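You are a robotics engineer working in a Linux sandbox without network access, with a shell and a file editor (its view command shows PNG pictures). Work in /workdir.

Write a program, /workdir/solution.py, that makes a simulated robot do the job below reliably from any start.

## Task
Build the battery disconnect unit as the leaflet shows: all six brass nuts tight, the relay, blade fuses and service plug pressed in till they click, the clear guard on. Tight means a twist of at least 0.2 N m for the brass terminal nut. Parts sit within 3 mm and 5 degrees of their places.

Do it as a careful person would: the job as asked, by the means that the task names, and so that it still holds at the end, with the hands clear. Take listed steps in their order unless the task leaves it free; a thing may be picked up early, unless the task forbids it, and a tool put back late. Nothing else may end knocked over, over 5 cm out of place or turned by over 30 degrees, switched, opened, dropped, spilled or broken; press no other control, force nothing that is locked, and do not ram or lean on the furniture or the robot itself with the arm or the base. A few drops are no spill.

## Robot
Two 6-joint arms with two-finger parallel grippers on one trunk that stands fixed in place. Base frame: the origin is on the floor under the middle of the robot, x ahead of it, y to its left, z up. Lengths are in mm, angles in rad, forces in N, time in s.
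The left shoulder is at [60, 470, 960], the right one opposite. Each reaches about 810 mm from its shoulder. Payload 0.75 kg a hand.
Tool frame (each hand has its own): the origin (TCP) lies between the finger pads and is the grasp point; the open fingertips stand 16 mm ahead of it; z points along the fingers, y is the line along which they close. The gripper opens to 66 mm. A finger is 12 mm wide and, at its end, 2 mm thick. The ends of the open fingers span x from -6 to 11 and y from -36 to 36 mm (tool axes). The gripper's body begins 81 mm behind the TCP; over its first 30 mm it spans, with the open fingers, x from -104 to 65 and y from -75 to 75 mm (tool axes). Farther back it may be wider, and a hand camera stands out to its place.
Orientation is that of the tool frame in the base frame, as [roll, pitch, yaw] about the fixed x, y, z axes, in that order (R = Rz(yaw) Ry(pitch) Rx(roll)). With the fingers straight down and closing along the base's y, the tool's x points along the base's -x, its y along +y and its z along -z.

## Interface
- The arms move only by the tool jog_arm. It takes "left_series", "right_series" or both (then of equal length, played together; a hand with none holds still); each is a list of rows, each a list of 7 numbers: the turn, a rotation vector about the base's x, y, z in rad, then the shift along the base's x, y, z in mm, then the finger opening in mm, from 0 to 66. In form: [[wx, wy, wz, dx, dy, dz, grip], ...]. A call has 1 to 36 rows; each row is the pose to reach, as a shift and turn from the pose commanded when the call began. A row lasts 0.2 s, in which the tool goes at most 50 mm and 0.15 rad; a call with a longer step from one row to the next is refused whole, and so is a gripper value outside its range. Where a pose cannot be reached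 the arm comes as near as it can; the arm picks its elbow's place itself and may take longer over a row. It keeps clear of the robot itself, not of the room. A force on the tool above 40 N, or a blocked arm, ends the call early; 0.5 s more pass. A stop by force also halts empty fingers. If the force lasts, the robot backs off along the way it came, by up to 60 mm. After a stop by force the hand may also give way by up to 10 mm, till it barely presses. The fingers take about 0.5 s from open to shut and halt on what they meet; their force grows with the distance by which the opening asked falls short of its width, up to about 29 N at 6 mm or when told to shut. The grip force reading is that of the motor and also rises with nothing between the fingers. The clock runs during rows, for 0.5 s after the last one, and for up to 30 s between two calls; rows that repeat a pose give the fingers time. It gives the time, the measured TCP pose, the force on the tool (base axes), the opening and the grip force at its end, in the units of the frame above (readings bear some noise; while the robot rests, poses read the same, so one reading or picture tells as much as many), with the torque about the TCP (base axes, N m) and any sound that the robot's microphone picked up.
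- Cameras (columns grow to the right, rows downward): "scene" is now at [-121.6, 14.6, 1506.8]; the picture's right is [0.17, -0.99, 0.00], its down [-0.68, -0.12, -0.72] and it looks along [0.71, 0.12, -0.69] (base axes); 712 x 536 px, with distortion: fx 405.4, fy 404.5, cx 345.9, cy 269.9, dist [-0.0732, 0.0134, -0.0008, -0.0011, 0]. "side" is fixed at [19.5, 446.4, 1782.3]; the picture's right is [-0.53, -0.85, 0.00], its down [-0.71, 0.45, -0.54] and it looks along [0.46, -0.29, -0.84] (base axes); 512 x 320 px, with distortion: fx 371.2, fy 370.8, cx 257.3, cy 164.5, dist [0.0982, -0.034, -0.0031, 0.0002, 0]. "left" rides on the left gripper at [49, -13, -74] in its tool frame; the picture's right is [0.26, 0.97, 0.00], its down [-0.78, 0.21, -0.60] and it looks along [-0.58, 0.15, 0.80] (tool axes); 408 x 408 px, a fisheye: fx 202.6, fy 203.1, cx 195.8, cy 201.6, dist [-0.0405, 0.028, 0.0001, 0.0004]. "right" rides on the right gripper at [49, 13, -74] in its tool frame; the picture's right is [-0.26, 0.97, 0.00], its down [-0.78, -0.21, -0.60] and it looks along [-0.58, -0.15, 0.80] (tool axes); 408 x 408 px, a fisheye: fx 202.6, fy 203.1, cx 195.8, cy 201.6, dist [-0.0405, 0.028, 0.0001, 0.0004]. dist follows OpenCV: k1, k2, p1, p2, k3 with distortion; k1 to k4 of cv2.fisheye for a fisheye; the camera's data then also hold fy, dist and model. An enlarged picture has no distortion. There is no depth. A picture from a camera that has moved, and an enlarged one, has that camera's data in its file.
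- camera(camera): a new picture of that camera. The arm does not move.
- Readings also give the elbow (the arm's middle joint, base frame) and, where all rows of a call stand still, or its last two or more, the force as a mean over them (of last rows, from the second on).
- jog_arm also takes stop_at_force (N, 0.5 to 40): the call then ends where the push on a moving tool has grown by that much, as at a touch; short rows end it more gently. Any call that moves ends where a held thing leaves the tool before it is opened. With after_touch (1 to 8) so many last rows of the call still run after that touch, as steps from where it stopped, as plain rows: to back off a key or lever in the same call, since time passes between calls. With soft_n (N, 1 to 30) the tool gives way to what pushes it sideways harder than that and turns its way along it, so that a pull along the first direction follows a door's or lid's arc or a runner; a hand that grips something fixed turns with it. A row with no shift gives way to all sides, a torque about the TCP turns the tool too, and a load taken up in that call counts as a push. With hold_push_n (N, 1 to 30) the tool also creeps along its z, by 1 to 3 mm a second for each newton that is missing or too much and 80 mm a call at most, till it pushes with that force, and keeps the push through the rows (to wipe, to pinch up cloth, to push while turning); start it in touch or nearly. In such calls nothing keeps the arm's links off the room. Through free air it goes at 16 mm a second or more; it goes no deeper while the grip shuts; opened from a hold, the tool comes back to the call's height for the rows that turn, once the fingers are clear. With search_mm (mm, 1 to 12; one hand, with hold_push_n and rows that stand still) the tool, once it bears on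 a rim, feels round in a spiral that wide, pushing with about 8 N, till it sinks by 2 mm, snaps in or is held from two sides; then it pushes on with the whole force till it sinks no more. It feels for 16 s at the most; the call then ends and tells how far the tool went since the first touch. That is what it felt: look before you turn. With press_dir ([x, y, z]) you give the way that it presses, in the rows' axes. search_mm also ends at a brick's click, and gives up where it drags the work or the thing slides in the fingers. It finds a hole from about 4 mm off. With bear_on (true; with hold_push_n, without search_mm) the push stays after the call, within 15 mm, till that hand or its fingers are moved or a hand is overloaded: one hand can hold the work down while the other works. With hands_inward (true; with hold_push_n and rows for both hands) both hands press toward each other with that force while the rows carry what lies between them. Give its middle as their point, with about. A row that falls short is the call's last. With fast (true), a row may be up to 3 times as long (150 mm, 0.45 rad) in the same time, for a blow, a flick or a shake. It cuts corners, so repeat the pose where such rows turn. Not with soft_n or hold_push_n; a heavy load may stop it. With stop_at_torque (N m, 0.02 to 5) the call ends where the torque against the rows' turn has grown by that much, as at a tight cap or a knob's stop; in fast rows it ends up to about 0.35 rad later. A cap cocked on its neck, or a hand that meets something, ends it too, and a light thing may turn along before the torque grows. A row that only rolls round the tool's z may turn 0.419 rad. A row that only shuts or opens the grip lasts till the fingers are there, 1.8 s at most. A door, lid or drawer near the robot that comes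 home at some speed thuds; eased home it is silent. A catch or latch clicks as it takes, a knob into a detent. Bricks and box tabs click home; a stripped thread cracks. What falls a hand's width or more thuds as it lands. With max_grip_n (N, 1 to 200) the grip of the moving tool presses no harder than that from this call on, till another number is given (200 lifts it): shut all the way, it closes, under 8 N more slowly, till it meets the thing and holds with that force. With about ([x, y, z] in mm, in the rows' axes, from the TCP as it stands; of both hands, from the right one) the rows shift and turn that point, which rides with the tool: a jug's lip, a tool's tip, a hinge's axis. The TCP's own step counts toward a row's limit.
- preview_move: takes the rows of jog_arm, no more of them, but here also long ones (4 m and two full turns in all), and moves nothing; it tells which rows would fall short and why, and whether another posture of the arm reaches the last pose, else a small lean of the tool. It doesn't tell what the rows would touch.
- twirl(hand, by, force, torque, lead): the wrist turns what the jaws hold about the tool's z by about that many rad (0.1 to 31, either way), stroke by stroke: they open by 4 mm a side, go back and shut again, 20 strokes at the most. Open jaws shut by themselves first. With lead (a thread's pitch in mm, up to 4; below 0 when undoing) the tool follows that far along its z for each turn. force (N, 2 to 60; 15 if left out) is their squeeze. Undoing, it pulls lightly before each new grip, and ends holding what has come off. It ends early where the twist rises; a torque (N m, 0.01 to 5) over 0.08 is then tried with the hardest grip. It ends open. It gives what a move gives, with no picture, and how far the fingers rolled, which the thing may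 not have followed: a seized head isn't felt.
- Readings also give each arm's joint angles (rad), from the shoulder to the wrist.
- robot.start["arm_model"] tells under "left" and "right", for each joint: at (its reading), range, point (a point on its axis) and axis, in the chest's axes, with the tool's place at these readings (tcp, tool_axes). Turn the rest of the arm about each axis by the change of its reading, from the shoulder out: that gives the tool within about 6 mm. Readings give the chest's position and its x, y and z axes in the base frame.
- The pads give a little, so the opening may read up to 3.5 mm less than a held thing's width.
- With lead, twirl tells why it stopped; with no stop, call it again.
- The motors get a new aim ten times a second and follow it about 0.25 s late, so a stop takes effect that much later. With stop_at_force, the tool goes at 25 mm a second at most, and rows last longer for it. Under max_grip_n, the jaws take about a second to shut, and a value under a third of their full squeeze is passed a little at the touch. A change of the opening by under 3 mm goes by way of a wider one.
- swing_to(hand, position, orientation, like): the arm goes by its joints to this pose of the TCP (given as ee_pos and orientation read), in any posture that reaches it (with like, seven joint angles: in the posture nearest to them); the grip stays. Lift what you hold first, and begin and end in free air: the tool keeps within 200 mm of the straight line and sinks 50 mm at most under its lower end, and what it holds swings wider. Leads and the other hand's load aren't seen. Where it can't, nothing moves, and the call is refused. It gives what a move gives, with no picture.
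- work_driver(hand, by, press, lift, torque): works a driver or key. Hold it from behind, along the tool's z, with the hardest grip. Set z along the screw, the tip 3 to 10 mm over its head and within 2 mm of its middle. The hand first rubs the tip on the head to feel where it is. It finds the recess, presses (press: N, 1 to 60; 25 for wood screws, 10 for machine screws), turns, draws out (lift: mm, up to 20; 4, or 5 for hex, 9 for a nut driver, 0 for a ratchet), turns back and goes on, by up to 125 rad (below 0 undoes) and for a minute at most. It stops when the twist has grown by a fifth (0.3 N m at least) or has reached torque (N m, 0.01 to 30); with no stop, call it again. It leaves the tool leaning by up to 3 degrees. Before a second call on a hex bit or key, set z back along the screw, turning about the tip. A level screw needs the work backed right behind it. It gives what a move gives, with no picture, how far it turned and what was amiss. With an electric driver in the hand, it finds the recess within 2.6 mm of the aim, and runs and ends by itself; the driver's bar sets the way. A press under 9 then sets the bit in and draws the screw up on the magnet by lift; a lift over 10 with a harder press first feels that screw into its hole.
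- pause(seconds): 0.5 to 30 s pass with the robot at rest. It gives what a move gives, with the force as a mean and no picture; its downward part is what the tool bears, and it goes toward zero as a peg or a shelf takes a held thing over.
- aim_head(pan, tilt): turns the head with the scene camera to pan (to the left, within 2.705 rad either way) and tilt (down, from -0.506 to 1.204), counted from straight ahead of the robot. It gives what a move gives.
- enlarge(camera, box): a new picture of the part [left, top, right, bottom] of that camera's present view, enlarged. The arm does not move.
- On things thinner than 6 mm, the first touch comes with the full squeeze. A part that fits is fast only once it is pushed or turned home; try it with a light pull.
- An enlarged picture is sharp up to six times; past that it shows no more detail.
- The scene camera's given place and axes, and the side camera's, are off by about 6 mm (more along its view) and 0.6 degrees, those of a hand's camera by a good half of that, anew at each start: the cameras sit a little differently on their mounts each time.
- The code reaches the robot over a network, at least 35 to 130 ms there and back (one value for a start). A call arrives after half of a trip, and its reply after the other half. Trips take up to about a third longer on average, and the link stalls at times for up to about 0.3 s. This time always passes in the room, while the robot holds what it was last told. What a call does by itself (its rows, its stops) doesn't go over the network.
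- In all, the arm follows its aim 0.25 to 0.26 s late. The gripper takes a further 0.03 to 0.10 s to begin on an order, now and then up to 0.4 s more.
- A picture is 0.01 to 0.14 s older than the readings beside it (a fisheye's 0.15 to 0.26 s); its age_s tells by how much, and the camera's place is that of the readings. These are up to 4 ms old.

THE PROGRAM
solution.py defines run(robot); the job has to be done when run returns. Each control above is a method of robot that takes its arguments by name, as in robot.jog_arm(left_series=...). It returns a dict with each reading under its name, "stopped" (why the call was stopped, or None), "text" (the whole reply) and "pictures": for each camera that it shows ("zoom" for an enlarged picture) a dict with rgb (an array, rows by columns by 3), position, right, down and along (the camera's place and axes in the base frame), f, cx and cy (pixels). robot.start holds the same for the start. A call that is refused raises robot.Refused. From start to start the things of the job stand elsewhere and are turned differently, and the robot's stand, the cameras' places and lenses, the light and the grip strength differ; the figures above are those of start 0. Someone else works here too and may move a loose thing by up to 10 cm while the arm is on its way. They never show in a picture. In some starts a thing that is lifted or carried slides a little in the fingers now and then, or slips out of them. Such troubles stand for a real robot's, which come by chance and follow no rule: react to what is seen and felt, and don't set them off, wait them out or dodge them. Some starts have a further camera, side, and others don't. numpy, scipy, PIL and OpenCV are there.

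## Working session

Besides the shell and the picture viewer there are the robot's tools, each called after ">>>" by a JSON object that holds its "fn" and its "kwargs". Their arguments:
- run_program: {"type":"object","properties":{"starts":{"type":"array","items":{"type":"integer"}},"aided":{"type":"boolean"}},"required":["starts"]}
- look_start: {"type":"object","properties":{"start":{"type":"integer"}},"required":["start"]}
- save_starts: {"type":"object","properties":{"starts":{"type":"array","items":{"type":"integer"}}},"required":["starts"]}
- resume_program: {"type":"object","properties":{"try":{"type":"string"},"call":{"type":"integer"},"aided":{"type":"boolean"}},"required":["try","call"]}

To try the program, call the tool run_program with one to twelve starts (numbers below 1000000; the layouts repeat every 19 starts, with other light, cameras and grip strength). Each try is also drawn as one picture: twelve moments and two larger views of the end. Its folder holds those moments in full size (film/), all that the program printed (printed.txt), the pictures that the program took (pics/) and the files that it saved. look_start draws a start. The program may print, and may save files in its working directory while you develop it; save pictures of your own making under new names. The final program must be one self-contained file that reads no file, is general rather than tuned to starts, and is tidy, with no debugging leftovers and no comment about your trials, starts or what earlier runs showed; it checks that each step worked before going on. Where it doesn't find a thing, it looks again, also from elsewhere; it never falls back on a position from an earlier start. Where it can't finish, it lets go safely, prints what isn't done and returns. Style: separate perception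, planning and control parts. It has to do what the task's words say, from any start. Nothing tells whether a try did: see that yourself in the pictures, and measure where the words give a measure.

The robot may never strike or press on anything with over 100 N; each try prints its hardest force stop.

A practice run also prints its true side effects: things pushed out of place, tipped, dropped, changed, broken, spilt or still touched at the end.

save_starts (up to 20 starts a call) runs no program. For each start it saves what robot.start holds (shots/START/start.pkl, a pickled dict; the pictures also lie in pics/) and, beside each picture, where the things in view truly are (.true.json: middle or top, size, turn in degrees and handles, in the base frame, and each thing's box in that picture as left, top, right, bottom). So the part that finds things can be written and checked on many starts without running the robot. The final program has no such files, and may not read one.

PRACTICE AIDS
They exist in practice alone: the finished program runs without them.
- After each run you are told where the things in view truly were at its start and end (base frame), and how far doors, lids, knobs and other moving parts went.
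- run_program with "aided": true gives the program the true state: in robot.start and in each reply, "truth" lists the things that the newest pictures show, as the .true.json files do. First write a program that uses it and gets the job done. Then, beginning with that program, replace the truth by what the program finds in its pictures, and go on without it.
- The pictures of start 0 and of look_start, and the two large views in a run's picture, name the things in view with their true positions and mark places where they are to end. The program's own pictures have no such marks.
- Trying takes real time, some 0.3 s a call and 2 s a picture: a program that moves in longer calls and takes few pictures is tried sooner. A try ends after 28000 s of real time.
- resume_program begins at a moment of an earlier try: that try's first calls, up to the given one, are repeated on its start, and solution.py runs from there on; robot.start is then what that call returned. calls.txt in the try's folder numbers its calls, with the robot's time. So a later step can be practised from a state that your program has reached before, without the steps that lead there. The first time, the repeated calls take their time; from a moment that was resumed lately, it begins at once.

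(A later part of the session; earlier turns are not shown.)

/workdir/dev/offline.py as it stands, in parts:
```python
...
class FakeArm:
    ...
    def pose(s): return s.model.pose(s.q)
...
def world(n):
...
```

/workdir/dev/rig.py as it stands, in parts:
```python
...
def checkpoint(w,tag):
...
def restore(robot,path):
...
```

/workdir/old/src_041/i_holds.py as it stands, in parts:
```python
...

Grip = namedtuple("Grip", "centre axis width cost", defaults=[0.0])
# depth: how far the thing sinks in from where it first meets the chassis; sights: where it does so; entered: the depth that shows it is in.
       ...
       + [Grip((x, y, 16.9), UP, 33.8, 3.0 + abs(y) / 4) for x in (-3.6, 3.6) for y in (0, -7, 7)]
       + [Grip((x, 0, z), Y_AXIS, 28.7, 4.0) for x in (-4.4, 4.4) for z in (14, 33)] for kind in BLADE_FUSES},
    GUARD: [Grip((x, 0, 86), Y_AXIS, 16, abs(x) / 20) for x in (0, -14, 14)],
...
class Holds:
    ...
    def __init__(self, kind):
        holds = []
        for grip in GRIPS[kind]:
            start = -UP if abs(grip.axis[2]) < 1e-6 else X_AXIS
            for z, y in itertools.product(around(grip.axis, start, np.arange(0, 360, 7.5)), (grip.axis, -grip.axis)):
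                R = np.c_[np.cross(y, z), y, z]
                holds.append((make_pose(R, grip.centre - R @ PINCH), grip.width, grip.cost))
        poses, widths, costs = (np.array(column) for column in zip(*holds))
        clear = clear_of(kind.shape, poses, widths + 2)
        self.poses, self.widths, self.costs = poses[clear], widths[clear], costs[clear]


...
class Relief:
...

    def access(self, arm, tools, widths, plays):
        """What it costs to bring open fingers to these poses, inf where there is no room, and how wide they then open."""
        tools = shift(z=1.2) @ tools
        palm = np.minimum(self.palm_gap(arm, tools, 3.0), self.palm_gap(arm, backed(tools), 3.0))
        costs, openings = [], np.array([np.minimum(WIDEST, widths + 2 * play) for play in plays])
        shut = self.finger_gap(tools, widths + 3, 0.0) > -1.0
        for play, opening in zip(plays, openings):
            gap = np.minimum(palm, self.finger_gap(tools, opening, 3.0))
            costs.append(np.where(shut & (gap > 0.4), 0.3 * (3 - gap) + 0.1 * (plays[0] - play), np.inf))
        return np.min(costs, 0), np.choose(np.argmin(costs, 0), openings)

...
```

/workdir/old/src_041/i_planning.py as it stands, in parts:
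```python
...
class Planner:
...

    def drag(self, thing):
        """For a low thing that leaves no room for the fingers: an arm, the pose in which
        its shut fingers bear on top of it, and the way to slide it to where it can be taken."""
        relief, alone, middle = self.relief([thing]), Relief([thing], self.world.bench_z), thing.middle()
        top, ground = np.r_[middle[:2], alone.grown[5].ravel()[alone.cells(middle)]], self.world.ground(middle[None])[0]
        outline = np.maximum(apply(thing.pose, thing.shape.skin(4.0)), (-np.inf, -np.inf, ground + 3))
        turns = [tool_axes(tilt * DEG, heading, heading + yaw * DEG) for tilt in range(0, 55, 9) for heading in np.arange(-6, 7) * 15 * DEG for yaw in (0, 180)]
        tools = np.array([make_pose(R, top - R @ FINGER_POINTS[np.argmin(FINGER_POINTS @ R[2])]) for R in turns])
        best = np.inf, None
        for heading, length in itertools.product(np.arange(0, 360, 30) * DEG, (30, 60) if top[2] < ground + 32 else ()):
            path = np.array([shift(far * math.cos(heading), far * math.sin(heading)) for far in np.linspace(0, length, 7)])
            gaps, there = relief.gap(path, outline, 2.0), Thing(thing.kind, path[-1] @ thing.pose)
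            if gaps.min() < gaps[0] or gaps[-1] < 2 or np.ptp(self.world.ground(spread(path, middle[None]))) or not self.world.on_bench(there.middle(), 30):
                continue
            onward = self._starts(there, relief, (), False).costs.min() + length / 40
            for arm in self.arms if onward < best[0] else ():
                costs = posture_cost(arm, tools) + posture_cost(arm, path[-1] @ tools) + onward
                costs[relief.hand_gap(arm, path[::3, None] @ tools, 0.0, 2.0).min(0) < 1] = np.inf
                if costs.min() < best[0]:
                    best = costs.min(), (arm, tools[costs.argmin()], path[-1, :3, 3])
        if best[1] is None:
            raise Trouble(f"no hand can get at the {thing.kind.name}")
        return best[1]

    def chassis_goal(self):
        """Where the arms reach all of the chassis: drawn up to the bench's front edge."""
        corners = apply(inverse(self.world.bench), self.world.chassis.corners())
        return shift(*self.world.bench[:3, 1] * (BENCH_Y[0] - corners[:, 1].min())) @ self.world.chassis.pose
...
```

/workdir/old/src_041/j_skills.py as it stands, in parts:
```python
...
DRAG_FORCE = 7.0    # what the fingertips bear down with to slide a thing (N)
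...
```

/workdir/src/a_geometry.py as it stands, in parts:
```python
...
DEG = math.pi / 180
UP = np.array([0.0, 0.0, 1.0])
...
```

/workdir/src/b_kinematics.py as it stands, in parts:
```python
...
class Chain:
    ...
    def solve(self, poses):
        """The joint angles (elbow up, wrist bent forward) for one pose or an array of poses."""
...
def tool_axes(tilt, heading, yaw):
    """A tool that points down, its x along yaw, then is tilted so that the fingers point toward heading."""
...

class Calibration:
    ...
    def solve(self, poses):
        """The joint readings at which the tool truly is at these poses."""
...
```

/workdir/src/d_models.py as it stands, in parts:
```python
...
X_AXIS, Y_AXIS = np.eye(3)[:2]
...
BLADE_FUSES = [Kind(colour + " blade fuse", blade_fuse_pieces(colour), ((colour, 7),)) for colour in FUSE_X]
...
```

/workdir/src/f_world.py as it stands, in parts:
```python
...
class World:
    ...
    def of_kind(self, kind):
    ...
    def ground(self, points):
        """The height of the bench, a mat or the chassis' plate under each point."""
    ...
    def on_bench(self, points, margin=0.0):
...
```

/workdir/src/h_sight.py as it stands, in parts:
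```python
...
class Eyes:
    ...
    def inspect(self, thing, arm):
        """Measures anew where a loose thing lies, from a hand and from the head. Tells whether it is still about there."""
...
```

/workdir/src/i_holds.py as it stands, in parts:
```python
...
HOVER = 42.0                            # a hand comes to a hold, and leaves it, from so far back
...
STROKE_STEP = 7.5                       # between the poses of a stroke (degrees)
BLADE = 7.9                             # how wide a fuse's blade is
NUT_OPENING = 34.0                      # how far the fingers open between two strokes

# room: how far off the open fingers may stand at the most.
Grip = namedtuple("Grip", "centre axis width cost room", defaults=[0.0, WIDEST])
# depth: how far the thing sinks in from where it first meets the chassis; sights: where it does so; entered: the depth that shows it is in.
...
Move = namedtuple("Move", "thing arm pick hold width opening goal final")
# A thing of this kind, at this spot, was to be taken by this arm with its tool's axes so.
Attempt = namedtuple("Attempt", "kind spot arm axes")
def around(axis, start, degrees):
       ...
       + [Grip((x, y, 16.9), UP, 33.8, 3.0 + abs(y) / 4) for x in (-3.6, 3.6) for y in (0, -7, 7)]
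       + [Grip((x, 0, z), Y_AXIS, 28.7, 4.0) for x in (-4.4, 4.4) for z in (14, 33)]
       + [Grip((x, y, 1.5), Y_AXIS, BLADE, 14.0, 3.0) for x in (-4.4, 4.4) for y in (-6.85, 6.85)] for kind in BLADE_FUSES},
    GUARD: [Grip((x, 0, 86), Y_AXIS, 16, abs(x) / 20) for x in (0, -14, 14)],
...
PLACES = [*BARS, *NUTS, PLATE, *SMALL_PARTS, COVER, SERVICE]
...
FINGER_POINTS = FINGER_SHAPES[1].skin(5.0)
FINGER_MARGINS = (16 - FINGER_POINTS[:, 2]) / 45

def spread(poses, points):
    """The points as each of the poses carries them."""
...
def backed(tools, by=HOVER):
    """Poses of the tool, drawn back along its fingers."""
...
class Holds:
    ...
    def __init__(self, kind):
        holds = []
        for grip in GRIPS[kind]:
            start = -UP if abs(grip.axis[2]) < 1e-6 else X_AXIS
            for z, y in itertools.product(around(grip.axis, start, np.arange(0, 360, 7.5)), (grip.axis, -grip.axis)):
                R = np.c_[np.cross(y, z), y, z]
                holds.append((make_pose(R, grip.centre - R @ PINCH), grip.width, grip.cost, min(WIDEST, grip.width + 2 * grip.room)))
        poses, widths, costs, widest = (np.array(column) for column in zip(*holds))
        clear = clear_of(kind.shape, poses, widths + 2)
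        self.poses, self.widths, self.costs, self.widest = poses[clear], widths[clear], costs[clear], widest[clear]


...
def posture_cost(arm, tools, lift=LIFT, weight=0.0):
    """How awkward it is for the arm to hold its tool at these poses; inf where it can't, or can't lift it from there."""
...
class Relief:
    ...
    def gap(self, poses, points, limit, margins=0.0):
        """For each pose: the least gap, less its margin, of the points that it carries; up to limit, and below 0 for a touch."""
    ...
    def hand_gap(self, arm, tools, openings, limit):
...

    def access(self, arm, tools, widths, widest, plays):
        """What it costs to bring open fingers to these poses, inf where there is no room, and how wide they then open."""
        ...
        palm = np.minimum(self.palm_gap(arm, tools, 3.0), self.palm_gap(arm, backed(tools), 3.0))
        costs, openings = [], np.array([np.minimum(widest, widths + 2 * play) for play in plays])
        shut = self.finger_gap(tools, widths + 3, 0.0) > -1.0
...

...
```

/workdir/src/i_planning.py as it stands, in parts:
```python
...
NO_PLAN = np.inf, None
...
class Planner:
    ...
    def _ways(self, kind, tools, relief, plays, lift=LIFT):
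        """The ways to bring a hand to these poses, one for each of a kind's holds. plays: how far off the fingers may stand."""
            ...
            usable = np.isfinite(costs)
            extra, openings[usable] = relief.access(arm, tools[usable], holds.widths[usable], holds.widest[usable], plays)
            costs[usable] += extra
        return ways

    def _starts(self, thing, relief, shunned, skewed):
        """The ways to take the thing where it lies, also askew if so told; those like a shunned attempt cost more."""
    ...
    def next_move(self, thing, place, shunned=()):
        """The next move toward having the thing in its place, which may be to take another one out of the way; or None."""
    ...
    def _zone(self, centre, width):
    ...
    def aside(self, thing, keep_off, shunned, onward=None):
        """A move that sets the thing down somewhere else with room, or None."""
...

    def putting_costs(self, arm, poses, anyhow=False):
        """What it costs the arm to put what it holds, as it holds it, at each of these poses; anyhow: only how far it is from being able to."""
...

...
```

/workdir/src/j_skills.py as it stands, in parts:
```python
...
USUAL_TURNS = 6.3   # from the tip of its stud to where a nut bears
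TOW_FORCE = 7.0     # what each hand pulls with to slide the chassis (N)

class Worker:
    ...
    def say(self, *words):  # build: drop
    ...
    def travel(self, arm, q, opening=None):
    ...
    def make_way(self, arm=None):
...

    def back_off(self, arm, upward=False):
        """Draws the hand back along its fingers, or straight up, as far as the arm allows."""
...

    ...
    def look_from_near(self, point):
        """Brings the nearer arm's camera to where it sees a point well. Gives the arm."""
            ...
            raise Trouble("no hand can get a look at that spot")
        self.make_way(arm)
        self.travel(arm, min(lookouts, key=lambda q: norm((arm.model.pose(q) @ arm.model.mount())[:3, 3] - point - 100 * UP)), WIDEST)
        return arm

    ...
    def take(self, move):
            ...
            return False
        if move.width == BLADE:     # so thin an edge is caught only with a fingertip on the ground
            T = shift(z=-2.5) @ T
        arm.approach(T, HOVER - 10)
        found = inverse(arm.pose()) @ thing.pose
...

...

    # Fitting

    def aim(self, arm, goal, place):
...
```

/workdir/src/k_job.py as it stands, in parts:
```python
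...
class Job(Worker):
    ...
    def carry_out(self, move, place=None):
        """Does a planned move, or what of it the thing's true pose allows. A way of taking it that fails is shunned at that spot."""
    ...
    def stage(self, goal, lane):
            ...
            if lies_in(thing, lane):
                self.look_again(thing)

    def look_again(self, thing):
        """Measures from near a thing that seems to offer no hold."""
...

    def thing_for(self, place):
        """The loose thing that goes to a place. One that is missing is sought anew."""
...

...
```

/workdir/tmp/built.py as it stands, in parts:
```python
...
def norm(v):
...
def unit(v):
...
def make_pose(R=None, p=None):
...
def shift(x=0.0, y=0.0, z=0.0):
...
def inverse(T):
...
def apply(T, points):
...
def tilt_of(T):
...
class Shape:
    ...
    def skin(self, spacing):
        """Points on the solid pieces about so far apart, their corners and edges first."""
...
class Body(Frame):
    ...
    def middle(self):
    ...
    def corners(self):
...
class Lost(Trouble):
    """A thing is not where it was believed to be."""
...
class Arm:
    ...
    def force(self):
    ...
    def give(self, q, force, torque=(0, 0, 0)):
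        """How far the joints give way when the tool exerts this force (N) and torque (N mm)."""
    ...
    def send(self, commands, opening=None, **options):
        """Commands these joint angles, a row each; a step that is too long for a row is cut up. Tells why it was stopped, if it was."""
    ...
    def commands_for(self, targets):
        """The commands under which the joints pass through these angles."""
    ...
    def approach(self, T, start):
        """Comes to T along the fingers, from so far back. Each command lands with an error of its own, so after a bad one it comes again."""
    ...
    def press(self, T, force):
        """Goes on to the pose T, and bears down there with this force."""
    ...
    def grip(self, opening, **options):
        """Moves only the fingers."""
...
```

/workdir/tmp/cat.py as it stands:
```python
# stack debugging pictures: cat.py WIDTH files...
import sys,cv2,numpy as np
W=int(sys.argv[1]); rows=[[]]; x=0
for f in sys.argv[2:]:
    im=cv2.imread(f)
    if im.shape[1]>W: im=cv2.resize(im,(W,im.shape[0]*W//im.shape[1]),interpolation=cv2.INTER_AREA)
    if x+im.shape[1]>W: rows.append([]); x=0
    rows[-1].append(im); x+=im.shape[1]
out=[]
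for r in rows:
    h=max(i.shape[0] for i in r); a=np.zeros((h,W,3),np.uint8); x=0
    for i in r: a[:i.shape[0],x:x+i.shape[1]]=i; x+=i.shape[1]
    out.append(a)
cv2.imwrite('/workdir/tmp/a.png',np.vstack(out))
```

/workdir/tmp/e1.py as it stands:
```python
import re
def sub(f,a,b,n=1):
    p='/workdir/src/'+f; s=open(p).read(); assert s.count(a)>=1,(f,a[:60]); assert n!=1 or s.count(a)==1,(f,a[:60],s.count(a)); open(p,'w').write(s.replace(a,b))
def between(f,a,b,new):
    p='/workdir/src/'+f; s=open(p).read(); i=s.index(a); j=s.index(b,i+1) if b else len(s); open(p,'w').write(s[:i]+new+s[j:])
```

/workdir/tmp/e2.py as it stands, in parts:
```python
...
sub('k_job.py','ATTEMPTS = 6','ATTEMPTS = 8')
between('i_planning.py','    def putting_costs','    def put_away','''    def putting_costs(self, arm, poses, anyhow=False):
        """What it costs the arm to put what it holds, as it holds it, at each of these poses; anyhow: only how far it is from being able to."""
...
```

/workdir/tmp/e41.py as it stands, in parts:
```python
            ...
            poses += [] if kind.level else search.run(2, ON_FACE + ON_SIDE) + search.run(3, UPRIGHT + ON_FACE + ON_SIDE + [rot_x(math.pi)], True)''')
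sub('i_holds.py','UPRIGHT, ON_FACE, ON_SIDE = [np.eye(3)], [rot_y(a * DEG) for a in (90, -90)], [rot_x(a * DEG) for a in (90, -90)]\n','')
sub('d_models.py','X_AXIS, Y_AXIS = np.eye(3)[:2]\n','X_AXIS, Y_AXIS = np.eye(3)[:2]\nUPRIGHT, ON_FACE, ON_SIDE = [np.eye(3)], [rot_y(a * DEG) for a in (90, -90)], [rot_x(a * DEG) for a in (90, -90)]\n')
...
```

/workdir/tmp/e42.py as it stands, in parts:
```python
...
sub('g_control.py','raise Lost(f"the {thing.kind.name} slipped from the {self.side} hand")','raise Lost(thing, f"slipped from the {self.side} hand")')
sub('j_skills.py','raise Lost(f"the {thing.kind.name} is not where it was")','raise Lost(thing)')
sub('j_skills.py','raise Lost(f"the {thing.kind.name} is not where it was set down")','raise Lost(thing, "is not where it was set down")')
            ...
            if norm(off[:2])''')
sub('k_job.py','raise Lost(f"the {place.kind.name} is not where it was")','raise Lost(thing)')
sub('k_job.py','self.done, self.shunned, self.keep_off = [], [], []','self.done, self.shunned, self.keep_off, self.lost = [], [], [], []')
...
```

View /workdir/tmp/a.png

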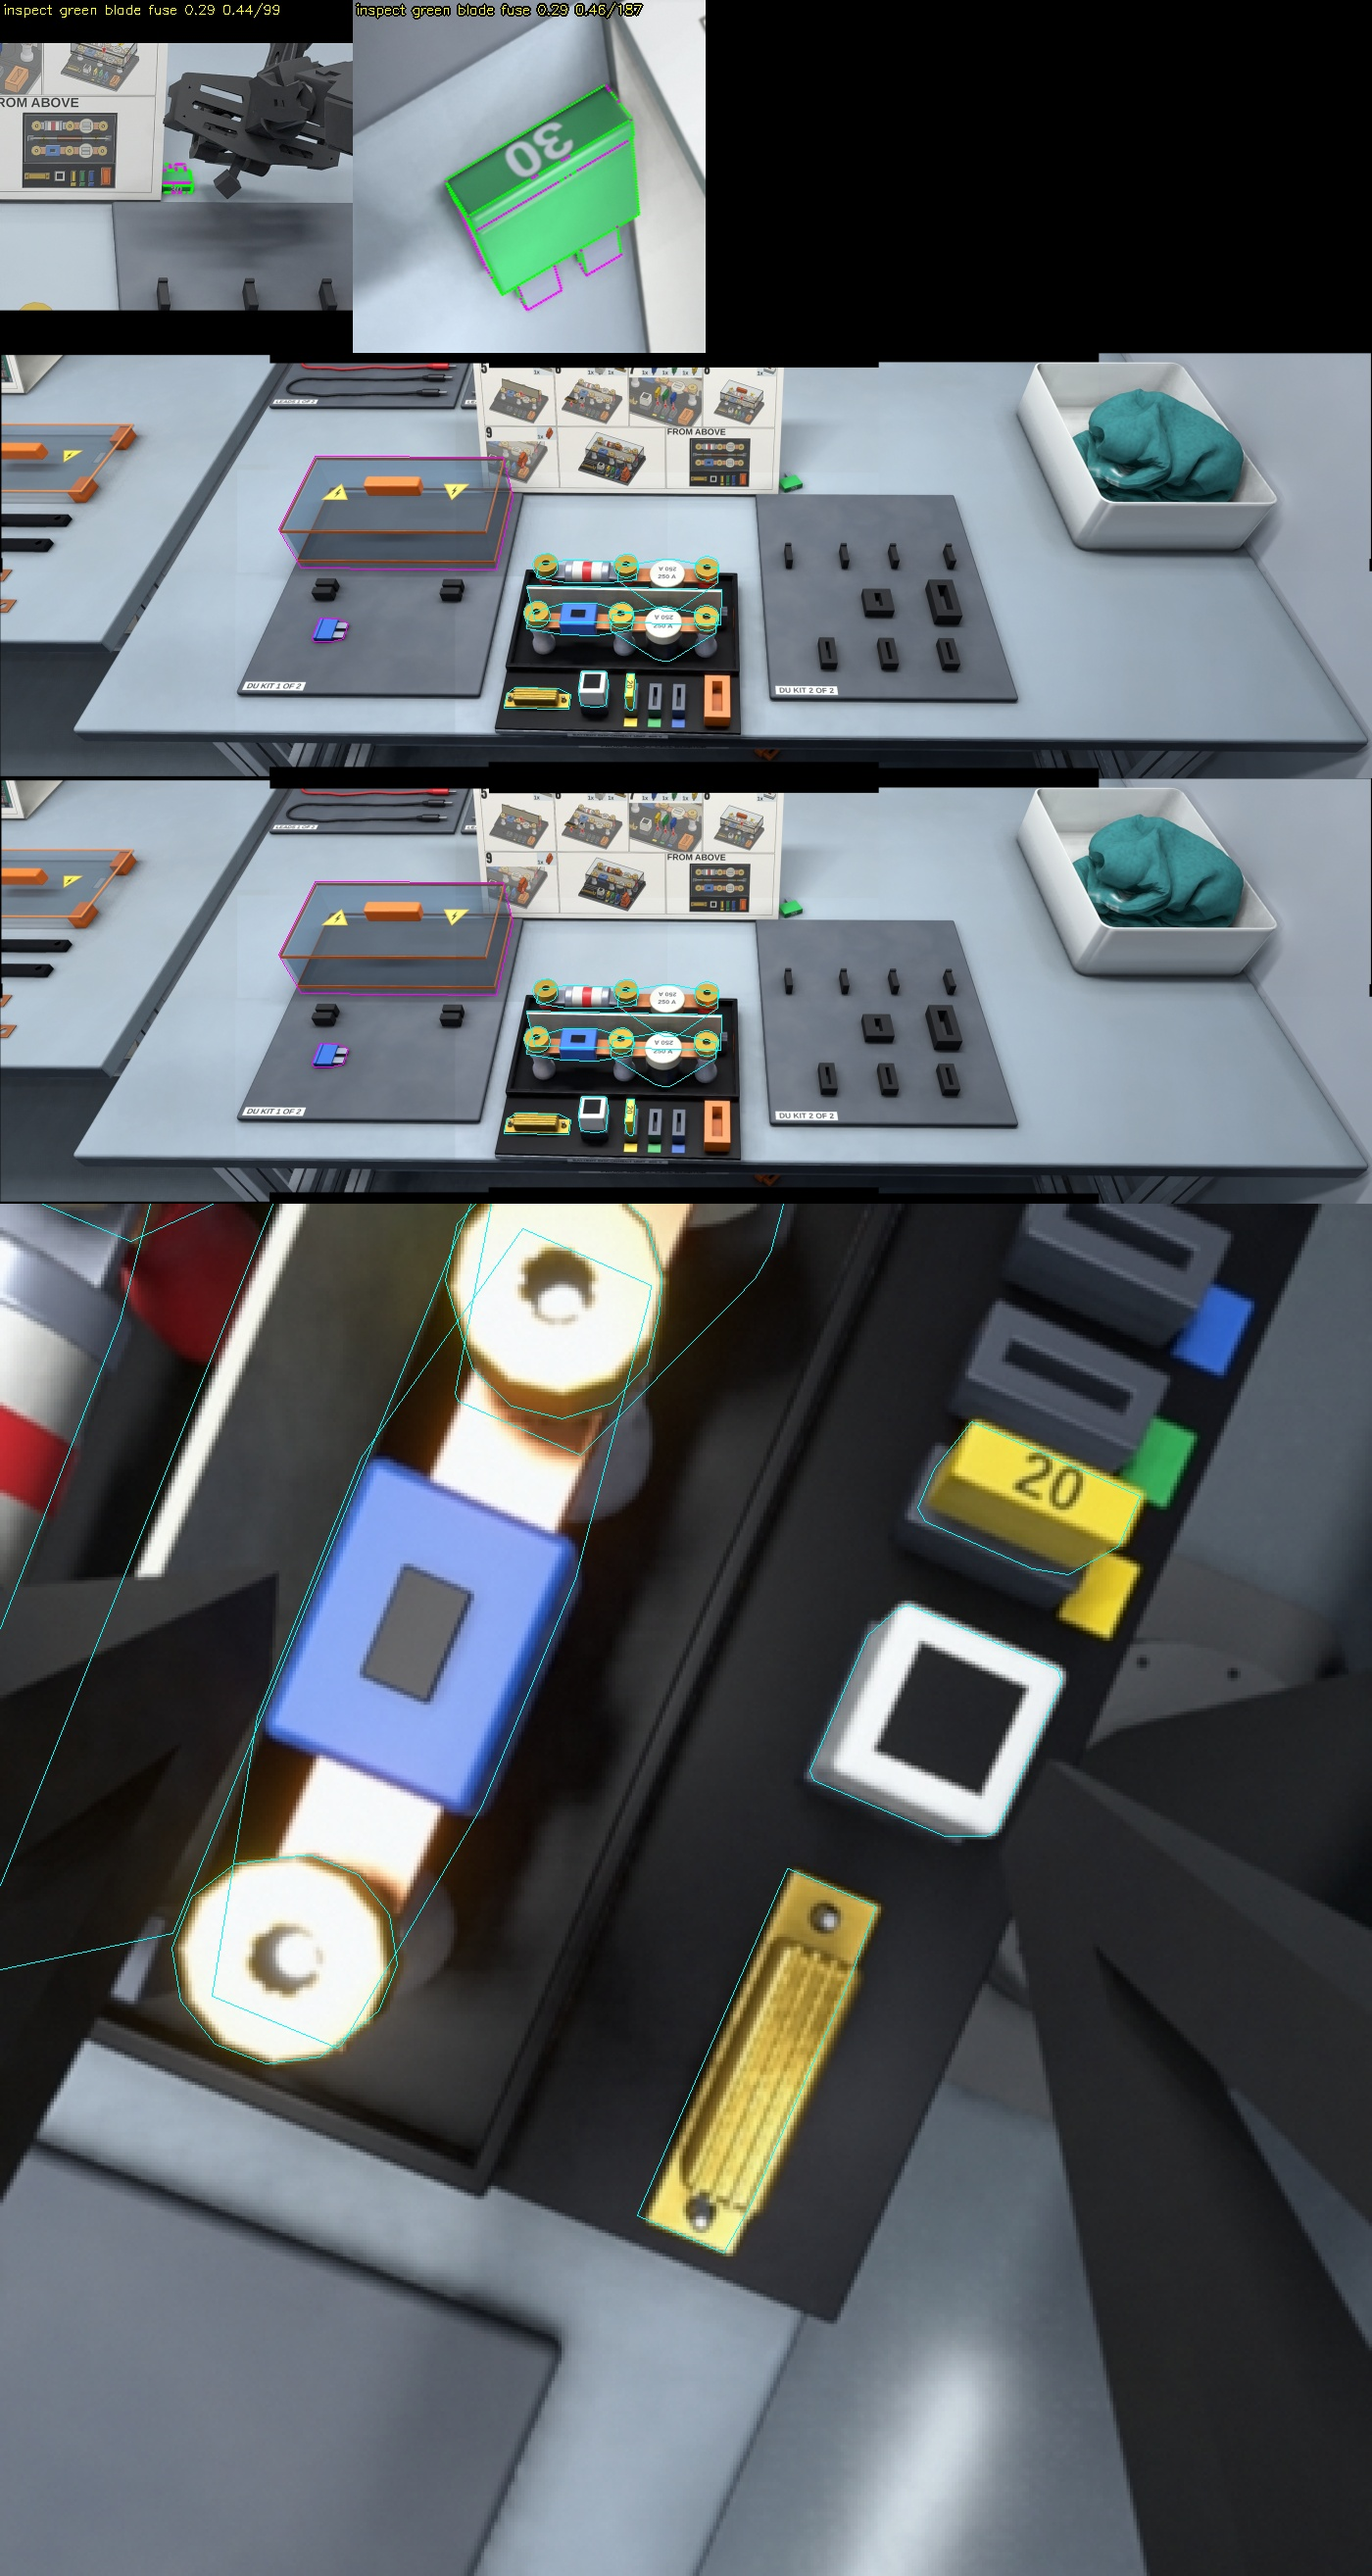

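```bash
cd /workdir; grep -n "BLADE\b\|room" src/*.py | grep -v "has room\|with room\|The room\|no room" ; grep -n "FINGER_SHAPES" -B1 -A4 src/d_models.py | head -30; cat > tmp/ed.py <<'E'
from e1 import *
sub('i_holds.py','''BLADE = 7.9                             # how wide a fuse's blade is
''','')
sub('i_holds.py','''# room: how far off the open fingers may stand at the most.
Grip = namedtuple("Grip", "centre axis width cost room", defaults=[0.0, WIDEST])''','''Grip = namedtuple("Grip", "centre axis width cost", defaults=[0.0])''')
sub('i_holds.py','''for z in (14, 33)]
       + [Grip((x, y, 1.5), Y_AXIS, BLADE, 14.0, 3.0) for x in (-4.4, 4.4) for y in (-6.85, 6.85)] for kind''','''for z in (14, 33)] for kind''')
sub('i_holds.py','''grip.width, grip.cost, min(WIDEST, grip.width + 2 * grip.room)))
        poses, widths, costs, widest = (''','''grip.width, grip.cost))
        poses, widths, costs = (''')
sub('i_holds.py','self.poses, self.widths, self.costs, self.widest = poses[clear], widths[clear], costs[clear], widest[clear]','self.poses, self.widths, self.costs = poses[clear], widths[clear], costs[clear]')
sub('i_holds.py','def access(self, arm, tools, widths, widest, plays)','def access(self, arm, tools, widths, plays)')
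sub('i_holds.py','np.minimum(widest, widths + 2 * play)','np.minimum(WIDEST, widths + 2 * play)')
sub('i_holds.py','''# A thing of this kind, at this spot,''','''# tool: its pose with the shut fingertips on a thing; way: the shift by which they slide it.
Drag = namedtuple("Drag", "arm tool way")
# A thing of this kind, at this spot,''')
sub('i_planning.py',' holds.widest[usable],','',2)
sub('j_skills.py','''        if move.width == BLADE:     # so thin an edge is caught only with a fingertip on the ground
            T = shift(z=-2.5) @ T
''','')
sub('i_planning.py','''    def putting_costs(self''','''    def drag(self, thing):
        """How to slide a thing that offers no hold to where it has one. None if there is no need or no way."""
        relief, holds, ways = self.relief([thing]), self.holds(thing.kind), []
        if self._starts(thing, relief, (), True).costs.min() < np.inf:
            return None
        for length, way in itertools.product((30, 50, 70), around(UP, X_AXIS, range(0, 360, 20))):
            poses = np.array([shift(*length * share * way) @ thing.pose for share in np.linspace(0.25, 1, 7)])
            level = np.ptp(self.world.ground(apply(poses[-1], thing.shape.hull)) - thing.corners()[:, 2].min()) < 1
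            if level and self.world.on_bench(poses[-1, :3, 3], 40) and relief.gap(shift(z=3) @ poses, thing.shape.skin(5.0), 1.0).min() > 0:
                ways.append((self._ways(thing.kind, poses[-1] @ holds.poses, relief, (6.0,)).costs.min() + length / 40, length * way))
        cost, way = min(ways, key=lambda option: option[0], default=NO_PLAN)
        if cost == np.inf:
            return None
        top, options = np.r_[apply(thing.pose, thing.kind.plain.middle)[:2], thing.corners()[:, 2].max()], []
        tools = np.array([make_pose(tool_axes(*np.multiply(angles, DEG))) for angles in itertools.product(range(0, 60, 5), range(-90, 91, 15), range(0, 360, 15))])
        tips = spread(tools, FINGERTIPS)
        tools[:, :3, 3] = top - tips[np.arange(len(tips)), tips[..., 2].argmin(1)]
        for arm in self.arms:
            costs = posture_cost(arm, tools) + posture_cost(arm, shift(*way) @ tools)
            some = tools[costs < np.inf]
            gaps = relief.hand_gap(arm, np.array([backed(some), some, shift(*way) @ some]), 0, 8.0).min(0)
            costs[costs < np.inf] += np.where(gaps > 2, (8 - gaps) / 2, np.inf)
            options.append((costs.min(), Drag(arm, tools[costs.argmin()], way)))
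        cost, drag = min(options, key=lambda option: option[0])
        return drag if cost < np.inf else None

    def putting_costs(self''')
sub('i_holds.py','''FINGER_MARGINS =''','''FINGERTIPS = np.array([(x, y, 16.0) for x in (-3, 9) for y in (-2, 2)])        # the corners of the shut fingers' ends
FINGER_MARGINS =''')
sub('j_skills.py','''    # Fitting
''','''    def draw_out(self, thing):
        """Measures from near a thing that seems to offer no hold. If it truly has none, the shut fingertips bear on it and slide it free."""
        drag = self.planner.drag(thing)
        if not self.eyes.inspect(thing, self.hover(drag.arm, drag.tool, 30) if drag else self.look_from_near(thing.middle())):
            raise Lost(thing)
        drag = self.planner.drag(thing)
        if drag:
            arm = self.hover(drag.arm, drag.tool, 0)
            self.say("drag", thing.kind.name, arm.side, drag.way, "tilt %.0f" % (180 - tilt_of(drag.tool) / DEG), arm.model.solve(drag.tool))  # build: drop
            arm.approach(shift(z=4) @ drag.tool, HOVER - 10)
            arm.press(drag.tool, DRAG_FORCE)
            print("   pressed", (arm.pose() - drag.tool)[:3, 3], arm.force())  # build: drop
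            postures = arm.model.solve(np.array([shift(*drag.way * share) @ drag.tool for share in np.r_[np.linspace(0, 1, 20), 1]]))
            arm.send(arm.commands_for(postures) + [arm.give(q, DRAG_FORCE * (0.5 * unit(drag.way) - UP)) for q in postures])
            print("   dragged", (arm.pose() - drag.tool)[:3, 3], arm.force())  # build: drop
            thing.pose = shift(*(arm.pose() - drag.tool)[:2, 3]) @ thing.pose
            self.back_off(arm)
            arm.grip(WIDEST / 2)
            if not self.eyes.inspect(thing, arm):
                raise Lost(thing, "did not follow the fingers")

    # Fitting
''')
sub('j_skills.py','''    def back_off(self, arm, upward=False):''','''    def hover(self, arm, T, opening):
        """Brings the hand to just short of the pose T, with the other arm out of the way. Gives the arm."""
        self.make_way(arm)
        self.travel(arm, arm.model.solve(backed(T)), opening)
        return arm

    def back_off(self, arm, upward=False):''')
sub('j_skills.py','''        self.make_way(arm)
        self.travel(arm, arm.model.solve(backed(planned @ move.pick)), move.opening)
''','''        self.hover(arm, planned @ move.pick, move.opening)
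''')
sub('j_skills.py','''TOW_FORCE =''','''DRAG_FORCE = 7.0    # what the fingertips bear on a thing with to slide it (N)
TOW_FORCE =''')
between('k_job.py','    def look_again','    def thing_for','')
sub('k_job.py','self.look_again(thing)','self.draw_out(thing)',2)
E
cd tmp; python3 ed.py; cd ..; ls runs/036_start16/*.pkl runs/043_start35/*.pkl;  cat > tmp/td.py <<'E'
from offline import *
print(FINGER_POINTS[FINGER_POINTS[:,2]>15])
for ck in ('036_start16/ck_0080*','043_start35/ck_*cal*','043_start35/ck_1063*'):
    w=restore(None,ck); W=w.world; t=W.of_kind(BLADE_FUSES[1])[0]
    print(t.kind.name,apply(inverse(W.bench),t.middle()),t.middle()); t0=time.time()
    print(w.planner.next_move(t,[p for p in PLACES if p.kind is t.kind][0]),time.time()-t0); t0=time.time()
    d=w.planner.drag(t); print(d and (d.arm.side,d.way,d.tool,d.arm.model.solve(d.tool)),time.time()-t0)
    if d:
        t.pose=shift(*d.way)@t.pose; m=w.planner.next_move(t,[p for p in PLACES if p.kind is t.kind][0]); print(w.planner.cost,m and (m.width,m.final))
E
./py tmp/td.py
```

```text
src/i_holds.py:13:BLADE = 7.9                             # how wide a fuse's blade is
src/i_holds.py:16:# room: how far off the open fingers may stand at the most.
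src/i_holds.py:17:Grip = namedtuple("Grip", "centre axis width cost room", defaults=[0.0, WIDEST])
src/i_holds.py:44:       + [Grip((x, y, 1.5), Y_AXIS, BLADE, 14.0, 3.0) for x in (-4.4, 4.4) for y in (-6.85, 6.85)] for kind in BLADE_FUSES},
src/i_holds.py:114:                holds.append((make_pose(R, grip.centre - R @ PINCH), grip.width, grip.cost, min(WIDEST, grip.width + 2 * grip.room)))
src/i_holds.py:194:    def room(self, points):
src/i_planning.py:189:        spots[:, 2], room = self.world.ground(spots), relief.room(spots)
src/i_planning.py:190:        costs = np.maximum(0, 50 - room) / 30 + np.linalg.norm(spots - thing.middle(), axis=1) / 600 + 0.5 * ~self.world.on_bench(spots, 50)
src/i_planning.py:192:        chosen = np.array([k for k in np.argsort(costs + far / 60) if room[k] > 18], int)
src/j_skills.py:96:        if move.width == BLADE:     # so thin an edge is caught only with a fingertip on the ground
130-
131:FINGER_SHAPES = {side: Shape(finger_pieces(side)) for side in (-1, 1)}
132-PALM_SHAPES = {side: Shape(palm_pieces(side)) for side in ("left", "right")}
133-FOREARM_SHAPE = Shape([box((-35, 35), (-45, 45), (-320, 30), "finger", edges=False)])
134-UPPER_ARM_SHAPE = Shape([box((-35, 35), (-45, 45), (0, 320), "finger", edges=False), box((0, 95), (-45, 45), (265, 335), "finger", edges=False)])
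135-
--
137-def hand_bodies(side, T, opening):
138:    return [Body(PALM_SHAPES[side], T)] + [Body(shape, T @ shift(y=s * opening / 2)) for s, shape in FINGER_SHAPES.items()]
139-
140-
141-HALF_TURN, QUARTER_TURN = rot_z(math.pi), make_pose(rot_z(math.pi / 2))
142-X_AXIS, Y_AXIS = np.eye(3)[:2]
runs/036_start16/ck_0080_cal.pkl
runs/036_start16/ck_0236_chassis.pkl
runs/036_start16/ck_0259_back_contactor.pkl
runs/036_start16/ck_0283_front_contactor.pkl
runs/036_start16/ck_0308_main_fuse.pkl
runs/036_start16/ck_0336_current_sensor.pkl
runs/036_start16/ck_0359_back_left_nut.pkl
runs/036_start16/ck_0414_back_left_nut_tight.pkl
runs/036_start16/ck_0437_back_middle_nut.pkl
runs/036_start16/ck_0524_back_middle_nut_tight.pkl
runs/036_start16/ck_0546_back_right_nut.pkl
runs/036_start16/ck_0631_back_right_nut_tight.pkl
runs/036_start16/ck_0653_front_left_nut.pkl
runs/036_start16/ck_0706_front_left_nut_tight.pkl
runs/036_start16/ck_0729_front_middle_nut.pkl
runs/036_start16/ck_0785_front_middle_nut_tight.pkl
runs/036_start16/ck_0805_front_right_nut.pkl
runs/036_start16/ck_0870_front_right_nut_tight.pkl
runs/036_start16/ck_0894_barrier_plate.pkl
runs/036_start16/ck_0918_relay.pkl
runs/036_start16/ck_0943_resistor.pkl
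runs/036_start16/ck_0989_yellow_blade_fuse.pkl
runs/036_start16/log.pkl
runs/043_start35/ck_0080_cal.pkl
runs/043_start35/ck_0260_chassis.pkl
runs/043_start35/ck_0283_back_contactor.pkl
runs/043_start35/ck_0307_front_contactor.pkl
runs/043_start35/ck_0332_main_fuse.pkl
runs/043_start35/ck_0360_current_sensor.pkl
runs/043_start35/ck_0383_back_left_nut.pkl
runs/043_start35/ck_0443_back_left_nut_tight.pkl
runs/043_start35/ck_0463_back_middle_nut.pkl
runs/043_start35/ck_0579_back_middle_nut_tight.pkl
runs/043_start35/ck_0601_back_right_nut.pkl
runs/043_start35/ck_0697_back_right_nut_tight.pkl
runs/043_start35/ck_0719_front_left_nut.pkl
runs/043_start35/ck_0779_front_left_nut_tight.pkl
runs/043_start35/ck_0802_front_middle_nut.pkl
runs/043_start35/ck_0863_front_middle_nut_tight.pkl
runs/043_start35/ck_0883_front_right_nut.pkl
runs/043_start35/ck_0943_front_right_nut_tight.pkl
runs/043_start35/ck_0968_barrier_plate.pkl
runs/043_start35/ck_0992_relay.pkl
runs/043_start35/ck_1017_resistor.pkl
runs/043_start35/ck_1063_yellow_blade_fuse.pkl
runs/043_start35/log.pkl
[[-2.5   0.   16.  ]
 [ 0.12  0.   16.  ]
 [ 8.5   0.   16.  ]]
green blade fuse [225.99 200.67   4.  ] [ 704.88 -147.28  742.82]
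None 14.977014541625977
None 0.2785675525665283
green blade fuse [226.08 200.73   3.88] [ 682.72 -163.76  745.2 ]
None 14.513696432113647
None 0.4542820453643799
green blade fuse [226.08 200.73   3.88] [ 682.72 -163.76  745.2 ]
None 4.647151470184326
('right', array([ -8.68, -49.24,   0.  ]), array([[  -0.62,   -0.57,    0.54,  678.52],
       [  -0.26,    0.8 ,    0.54, -168.52],
       [  -0.74,    0.2 ,   -0.64,  767.42],
       [   0.  ,    0.  ,    0.  ,    1.  ]]), array([ 0.36,  1.1 ,  0.98,  1.02,  0.4 , -1.02])) 0.4780256748199463
12.009959851612532 (np.float64(28.7), False)
```

```bash
cd /workdir; sed -i 's/FINGERTIPS = np.array(\[(x, y, 16.0) for x in (-3, 9) for y in (-2, 2)\])  /FINGERTIPS = np.array([(x, y, 16.0) for x in (-2.5, 8.5) for y in (-1.5, 1.5)])/' src/i_holds.py; grep -n FINGERTIPS src/i_holds.py; cat > solution.py <<'E'
import sys; sys.path.insert(0,'/workdir/dev')
from rig import *
def run(robot):
    w=restore(robot,'036_start16/ck_0080*'); W=w.world
    t=W.of_kind(BLADE_FUSES[1])[0]; place=[p for p in PLACES if p.kind is t.kind][0]
    c=min(W.of_kind(CONTACTOR),key=lambda c:norm(c.middle()-t.middle()))
    try:
        for _ in range(3):
            if norm(c.middle()-t.middle())<170: w.carry_out(w.planner.aside(c,[w.planner._zone(t.middle(),400)],[]))
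        w.make_way(); checkpoint(w,'moved')
        w.draw_out(t); checkpoint(w,'dragged'); print(apply(inverse(W.bench),t.middle()))
        for _ in range(2):
            m=w.planner.next_move(t,place); print('plan',w.planner.cost)
            if m and not m.final: w.carry_out(m,place)
    except Exception:
        import traceback; traceback.print_exc(file=sys.stdout)
E
```

```text
70:FINGERTIPS = np.array([(x, y, 16.0) for x in (-2.5, 8.5) for y in (-1.5, 1.5)])      # the corners of the shut fingers' ends
```

>>> {"fn": "resume_program", "kwargs": {"try": "036_start16", "call": 80}}

```text
start 16: the program ran to its end; ended at 219 s after 41 calls; force stops 0; side effects: none; picture: runs/048_start16/film.png
truly, at the start (base frame, mm): disconnect unit chassis middle [503.0, 75.0, 778.0], turned -90.0 degrees; contactor middle [698.0, -263.0, 765.0], turned -35.0 degrees; contactor middle [368.0, -428.0, 765.0], turned 18.0 degrees; main fuse middle [574.0, -253.0, 761.0], turned 91.0 degrees; current sensor middle [528.0, -298.0, 768.0], turned -90.0 degrees; barrier plate middle [469.0, 380.0, 780.0], turned -90.0 degrees; precharge resistor middle [366.0, -189.0, 757.0], turned -45.0 degrees; clear touch guard middle [576.0, 380.0, 795.0], turned -90.0 degrees; brass terminal nut middle [353.0, 401.0, 756.0], turned -140.0 degrees; brass terminal nut middle [355.0, 191.0, 748.0], turned 30.0 degrees; brass terminal nut middle [391.0, 582.0, 748.0], turned 109.0 degrees; brass terminal nut middle [304.0, 308.0, 748.0], turned 46.0 degrees; brass terminal nut middle [426.0, 243.0, 756.0], turned 139.0 degrees; brass terminal nut middle [298.0, 154.0, 748.0], turned 46.0 degrees; precharge relay middle [561.0, -392.0, 758.0], turned 29.0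 degrees; yellow blade fuse middle [403.0, -319.0, 759.0], turned 158.0 degrees
truly, at the end (base frame, mm): disconnect unit chassis middle [503.0, 75.0, 778.0], turned -90.0 degrees; contactor middle [688.0, -423.0, 765.0], turned -44.0 degrees; contactor middle [368.0, -428.0, 765.0], turned 18.0 degrees; main fuse middle [574.0, -253.0, 761.0], turned 92.0 degrees; current sensor middle [528.0, -298.0, 768.0], turned -90.0 degrees; barrier plate middle [469.0, 380.0, 780.0], turned -90.0 degrees; precharge resistor middle [366.0, -189.0, 757.0], turned -45.0 degrees; clear touch guard middle [576.0, 380.0, 795.0], turned -90.0 degrees; brass terminal nut middle [353.0, 401.0, 756.0], turned -140.0 degrees; brass terminal nut middle [355.0, 191.0, 748.0], turned 30.0 degrees; brass terminal nut middle [391.0, 582.0, 748.0], turned 109.0 degrees; brass terminal nut middle [304.0, 308.0, 748.0], turned 46.0 degrees; brass terminal nut middle [426.0, 243.0, 756.0], turned 139.0 degrees; brass terminal nut middle [298.0, 154.0, 748.0], turned 46.0 degrees; precharge relay middle [561.0, -392.0, 758.0], turned 29.0 degrees; yellow blade fuse middle [403.0, -319.0, 759.0], turned 158.0 degrees
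RESTORE differs 0.31622776601680197
   miss glide travel [-0.99 -3.02  0.05 -0.39  0.02 -0.12] q [ 0.53  0.9   1.26 -1.21  0.67  1.72] dq [-2.27 -4.73 10.79 -8.69  2.18  5.02] way [ 1.  1. -1. -1. -1.  1.] F [-3.  -1.3  4. ]
[82 134s c3 f1] take contactor right off 0.8 0.4 tilt 53 up 0.0
   at grasp [-0.34 -0.44 -0.31  0.25  0.26 -0.26] width 41.8 41.4 33.1
[85 141s c3 f1] test lift 14.21 [-0.53 -0.22 11.42] [ 20.   10.4 -15.2]
   miss glide back_off [ 1.38  0.41  2.64 -0.13 -0.33  0.12] q [ 0.47  0.94  1.12 -1.06  0.67  1.51] dq [ 0.1  -0.66 -4.95 -3.52  1.2  -2.01] way [-1. -1.  1.  1.  1. -1.] F [ 12.4   6.4 -13.2]
   held q 0.53 [-0.08 -0.48  0.36  0.69 -0.27  0.36]
   held q 0.53 [-0.08  0.11  0.12 -0.1  -0.04 -0.01]
   left q 0.55 [-0.5   0.52 -0.4   0.08 -0.42  0.59]
[98 166s c6 f5] drag green blade fuse right [-15.   -25.98   0.  ] tilt 40 [0.44 1.13 0.84 0.15 0.48 0.32]
   pressed [ 0.93  0.91 -0.45] [-8.9 -4.8 13.9]
   dragged [-14.83 -29.33  -0.34] [23.  11.8  1.3]
[257.61 172.08   3.82]
plan 12.572923720935256
[107 183s c11 f7] take green blade fuse right off 9.4 173.0 tilt 137 up 3.0
plan 14.158732691236848
[109 201s c27 f8] take green blade fuse right off 0.3 0.8 tilt 42 up 0.0
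   at grasp [-0.19 -0.14 -0.35 -0.06 -0.07 -0.09] width 28.2 28.7 32.8
   held q 0.58 [ 0.02  0.22  3.52  0.18  7.25 -0.36]
   held q 0.58 [-0.14 -0.13 -0.13  0.22 -0.62  0.15]
   left q 0.53 [ 0.36 -0.21 -1.   -2.77 -0.28 -0.11]
```

```bash
cd /workdir; ls runs/048_start16; ./py tmp/cat.py 1440 runs/048_start16/f00[5-9]_*.jpg runs/048_start16/f01[01]_*.jpg
```

```text
calls.txt
ck_0094_moved.pkl
ck_0105_dragged.pkl
f001_inspect.jpg
f002_refit.jpg
f003_refit.jpg
f004_refit.jpg
f005_inspect.jpg
f006_inspect.jpg
f007_inspect.jpg
f008_inspect.jpg
f009_refit.jpg
f010_refit.jpg
f011_refit.jpg
film
film.png
pics
printed.txt
solution.py
```

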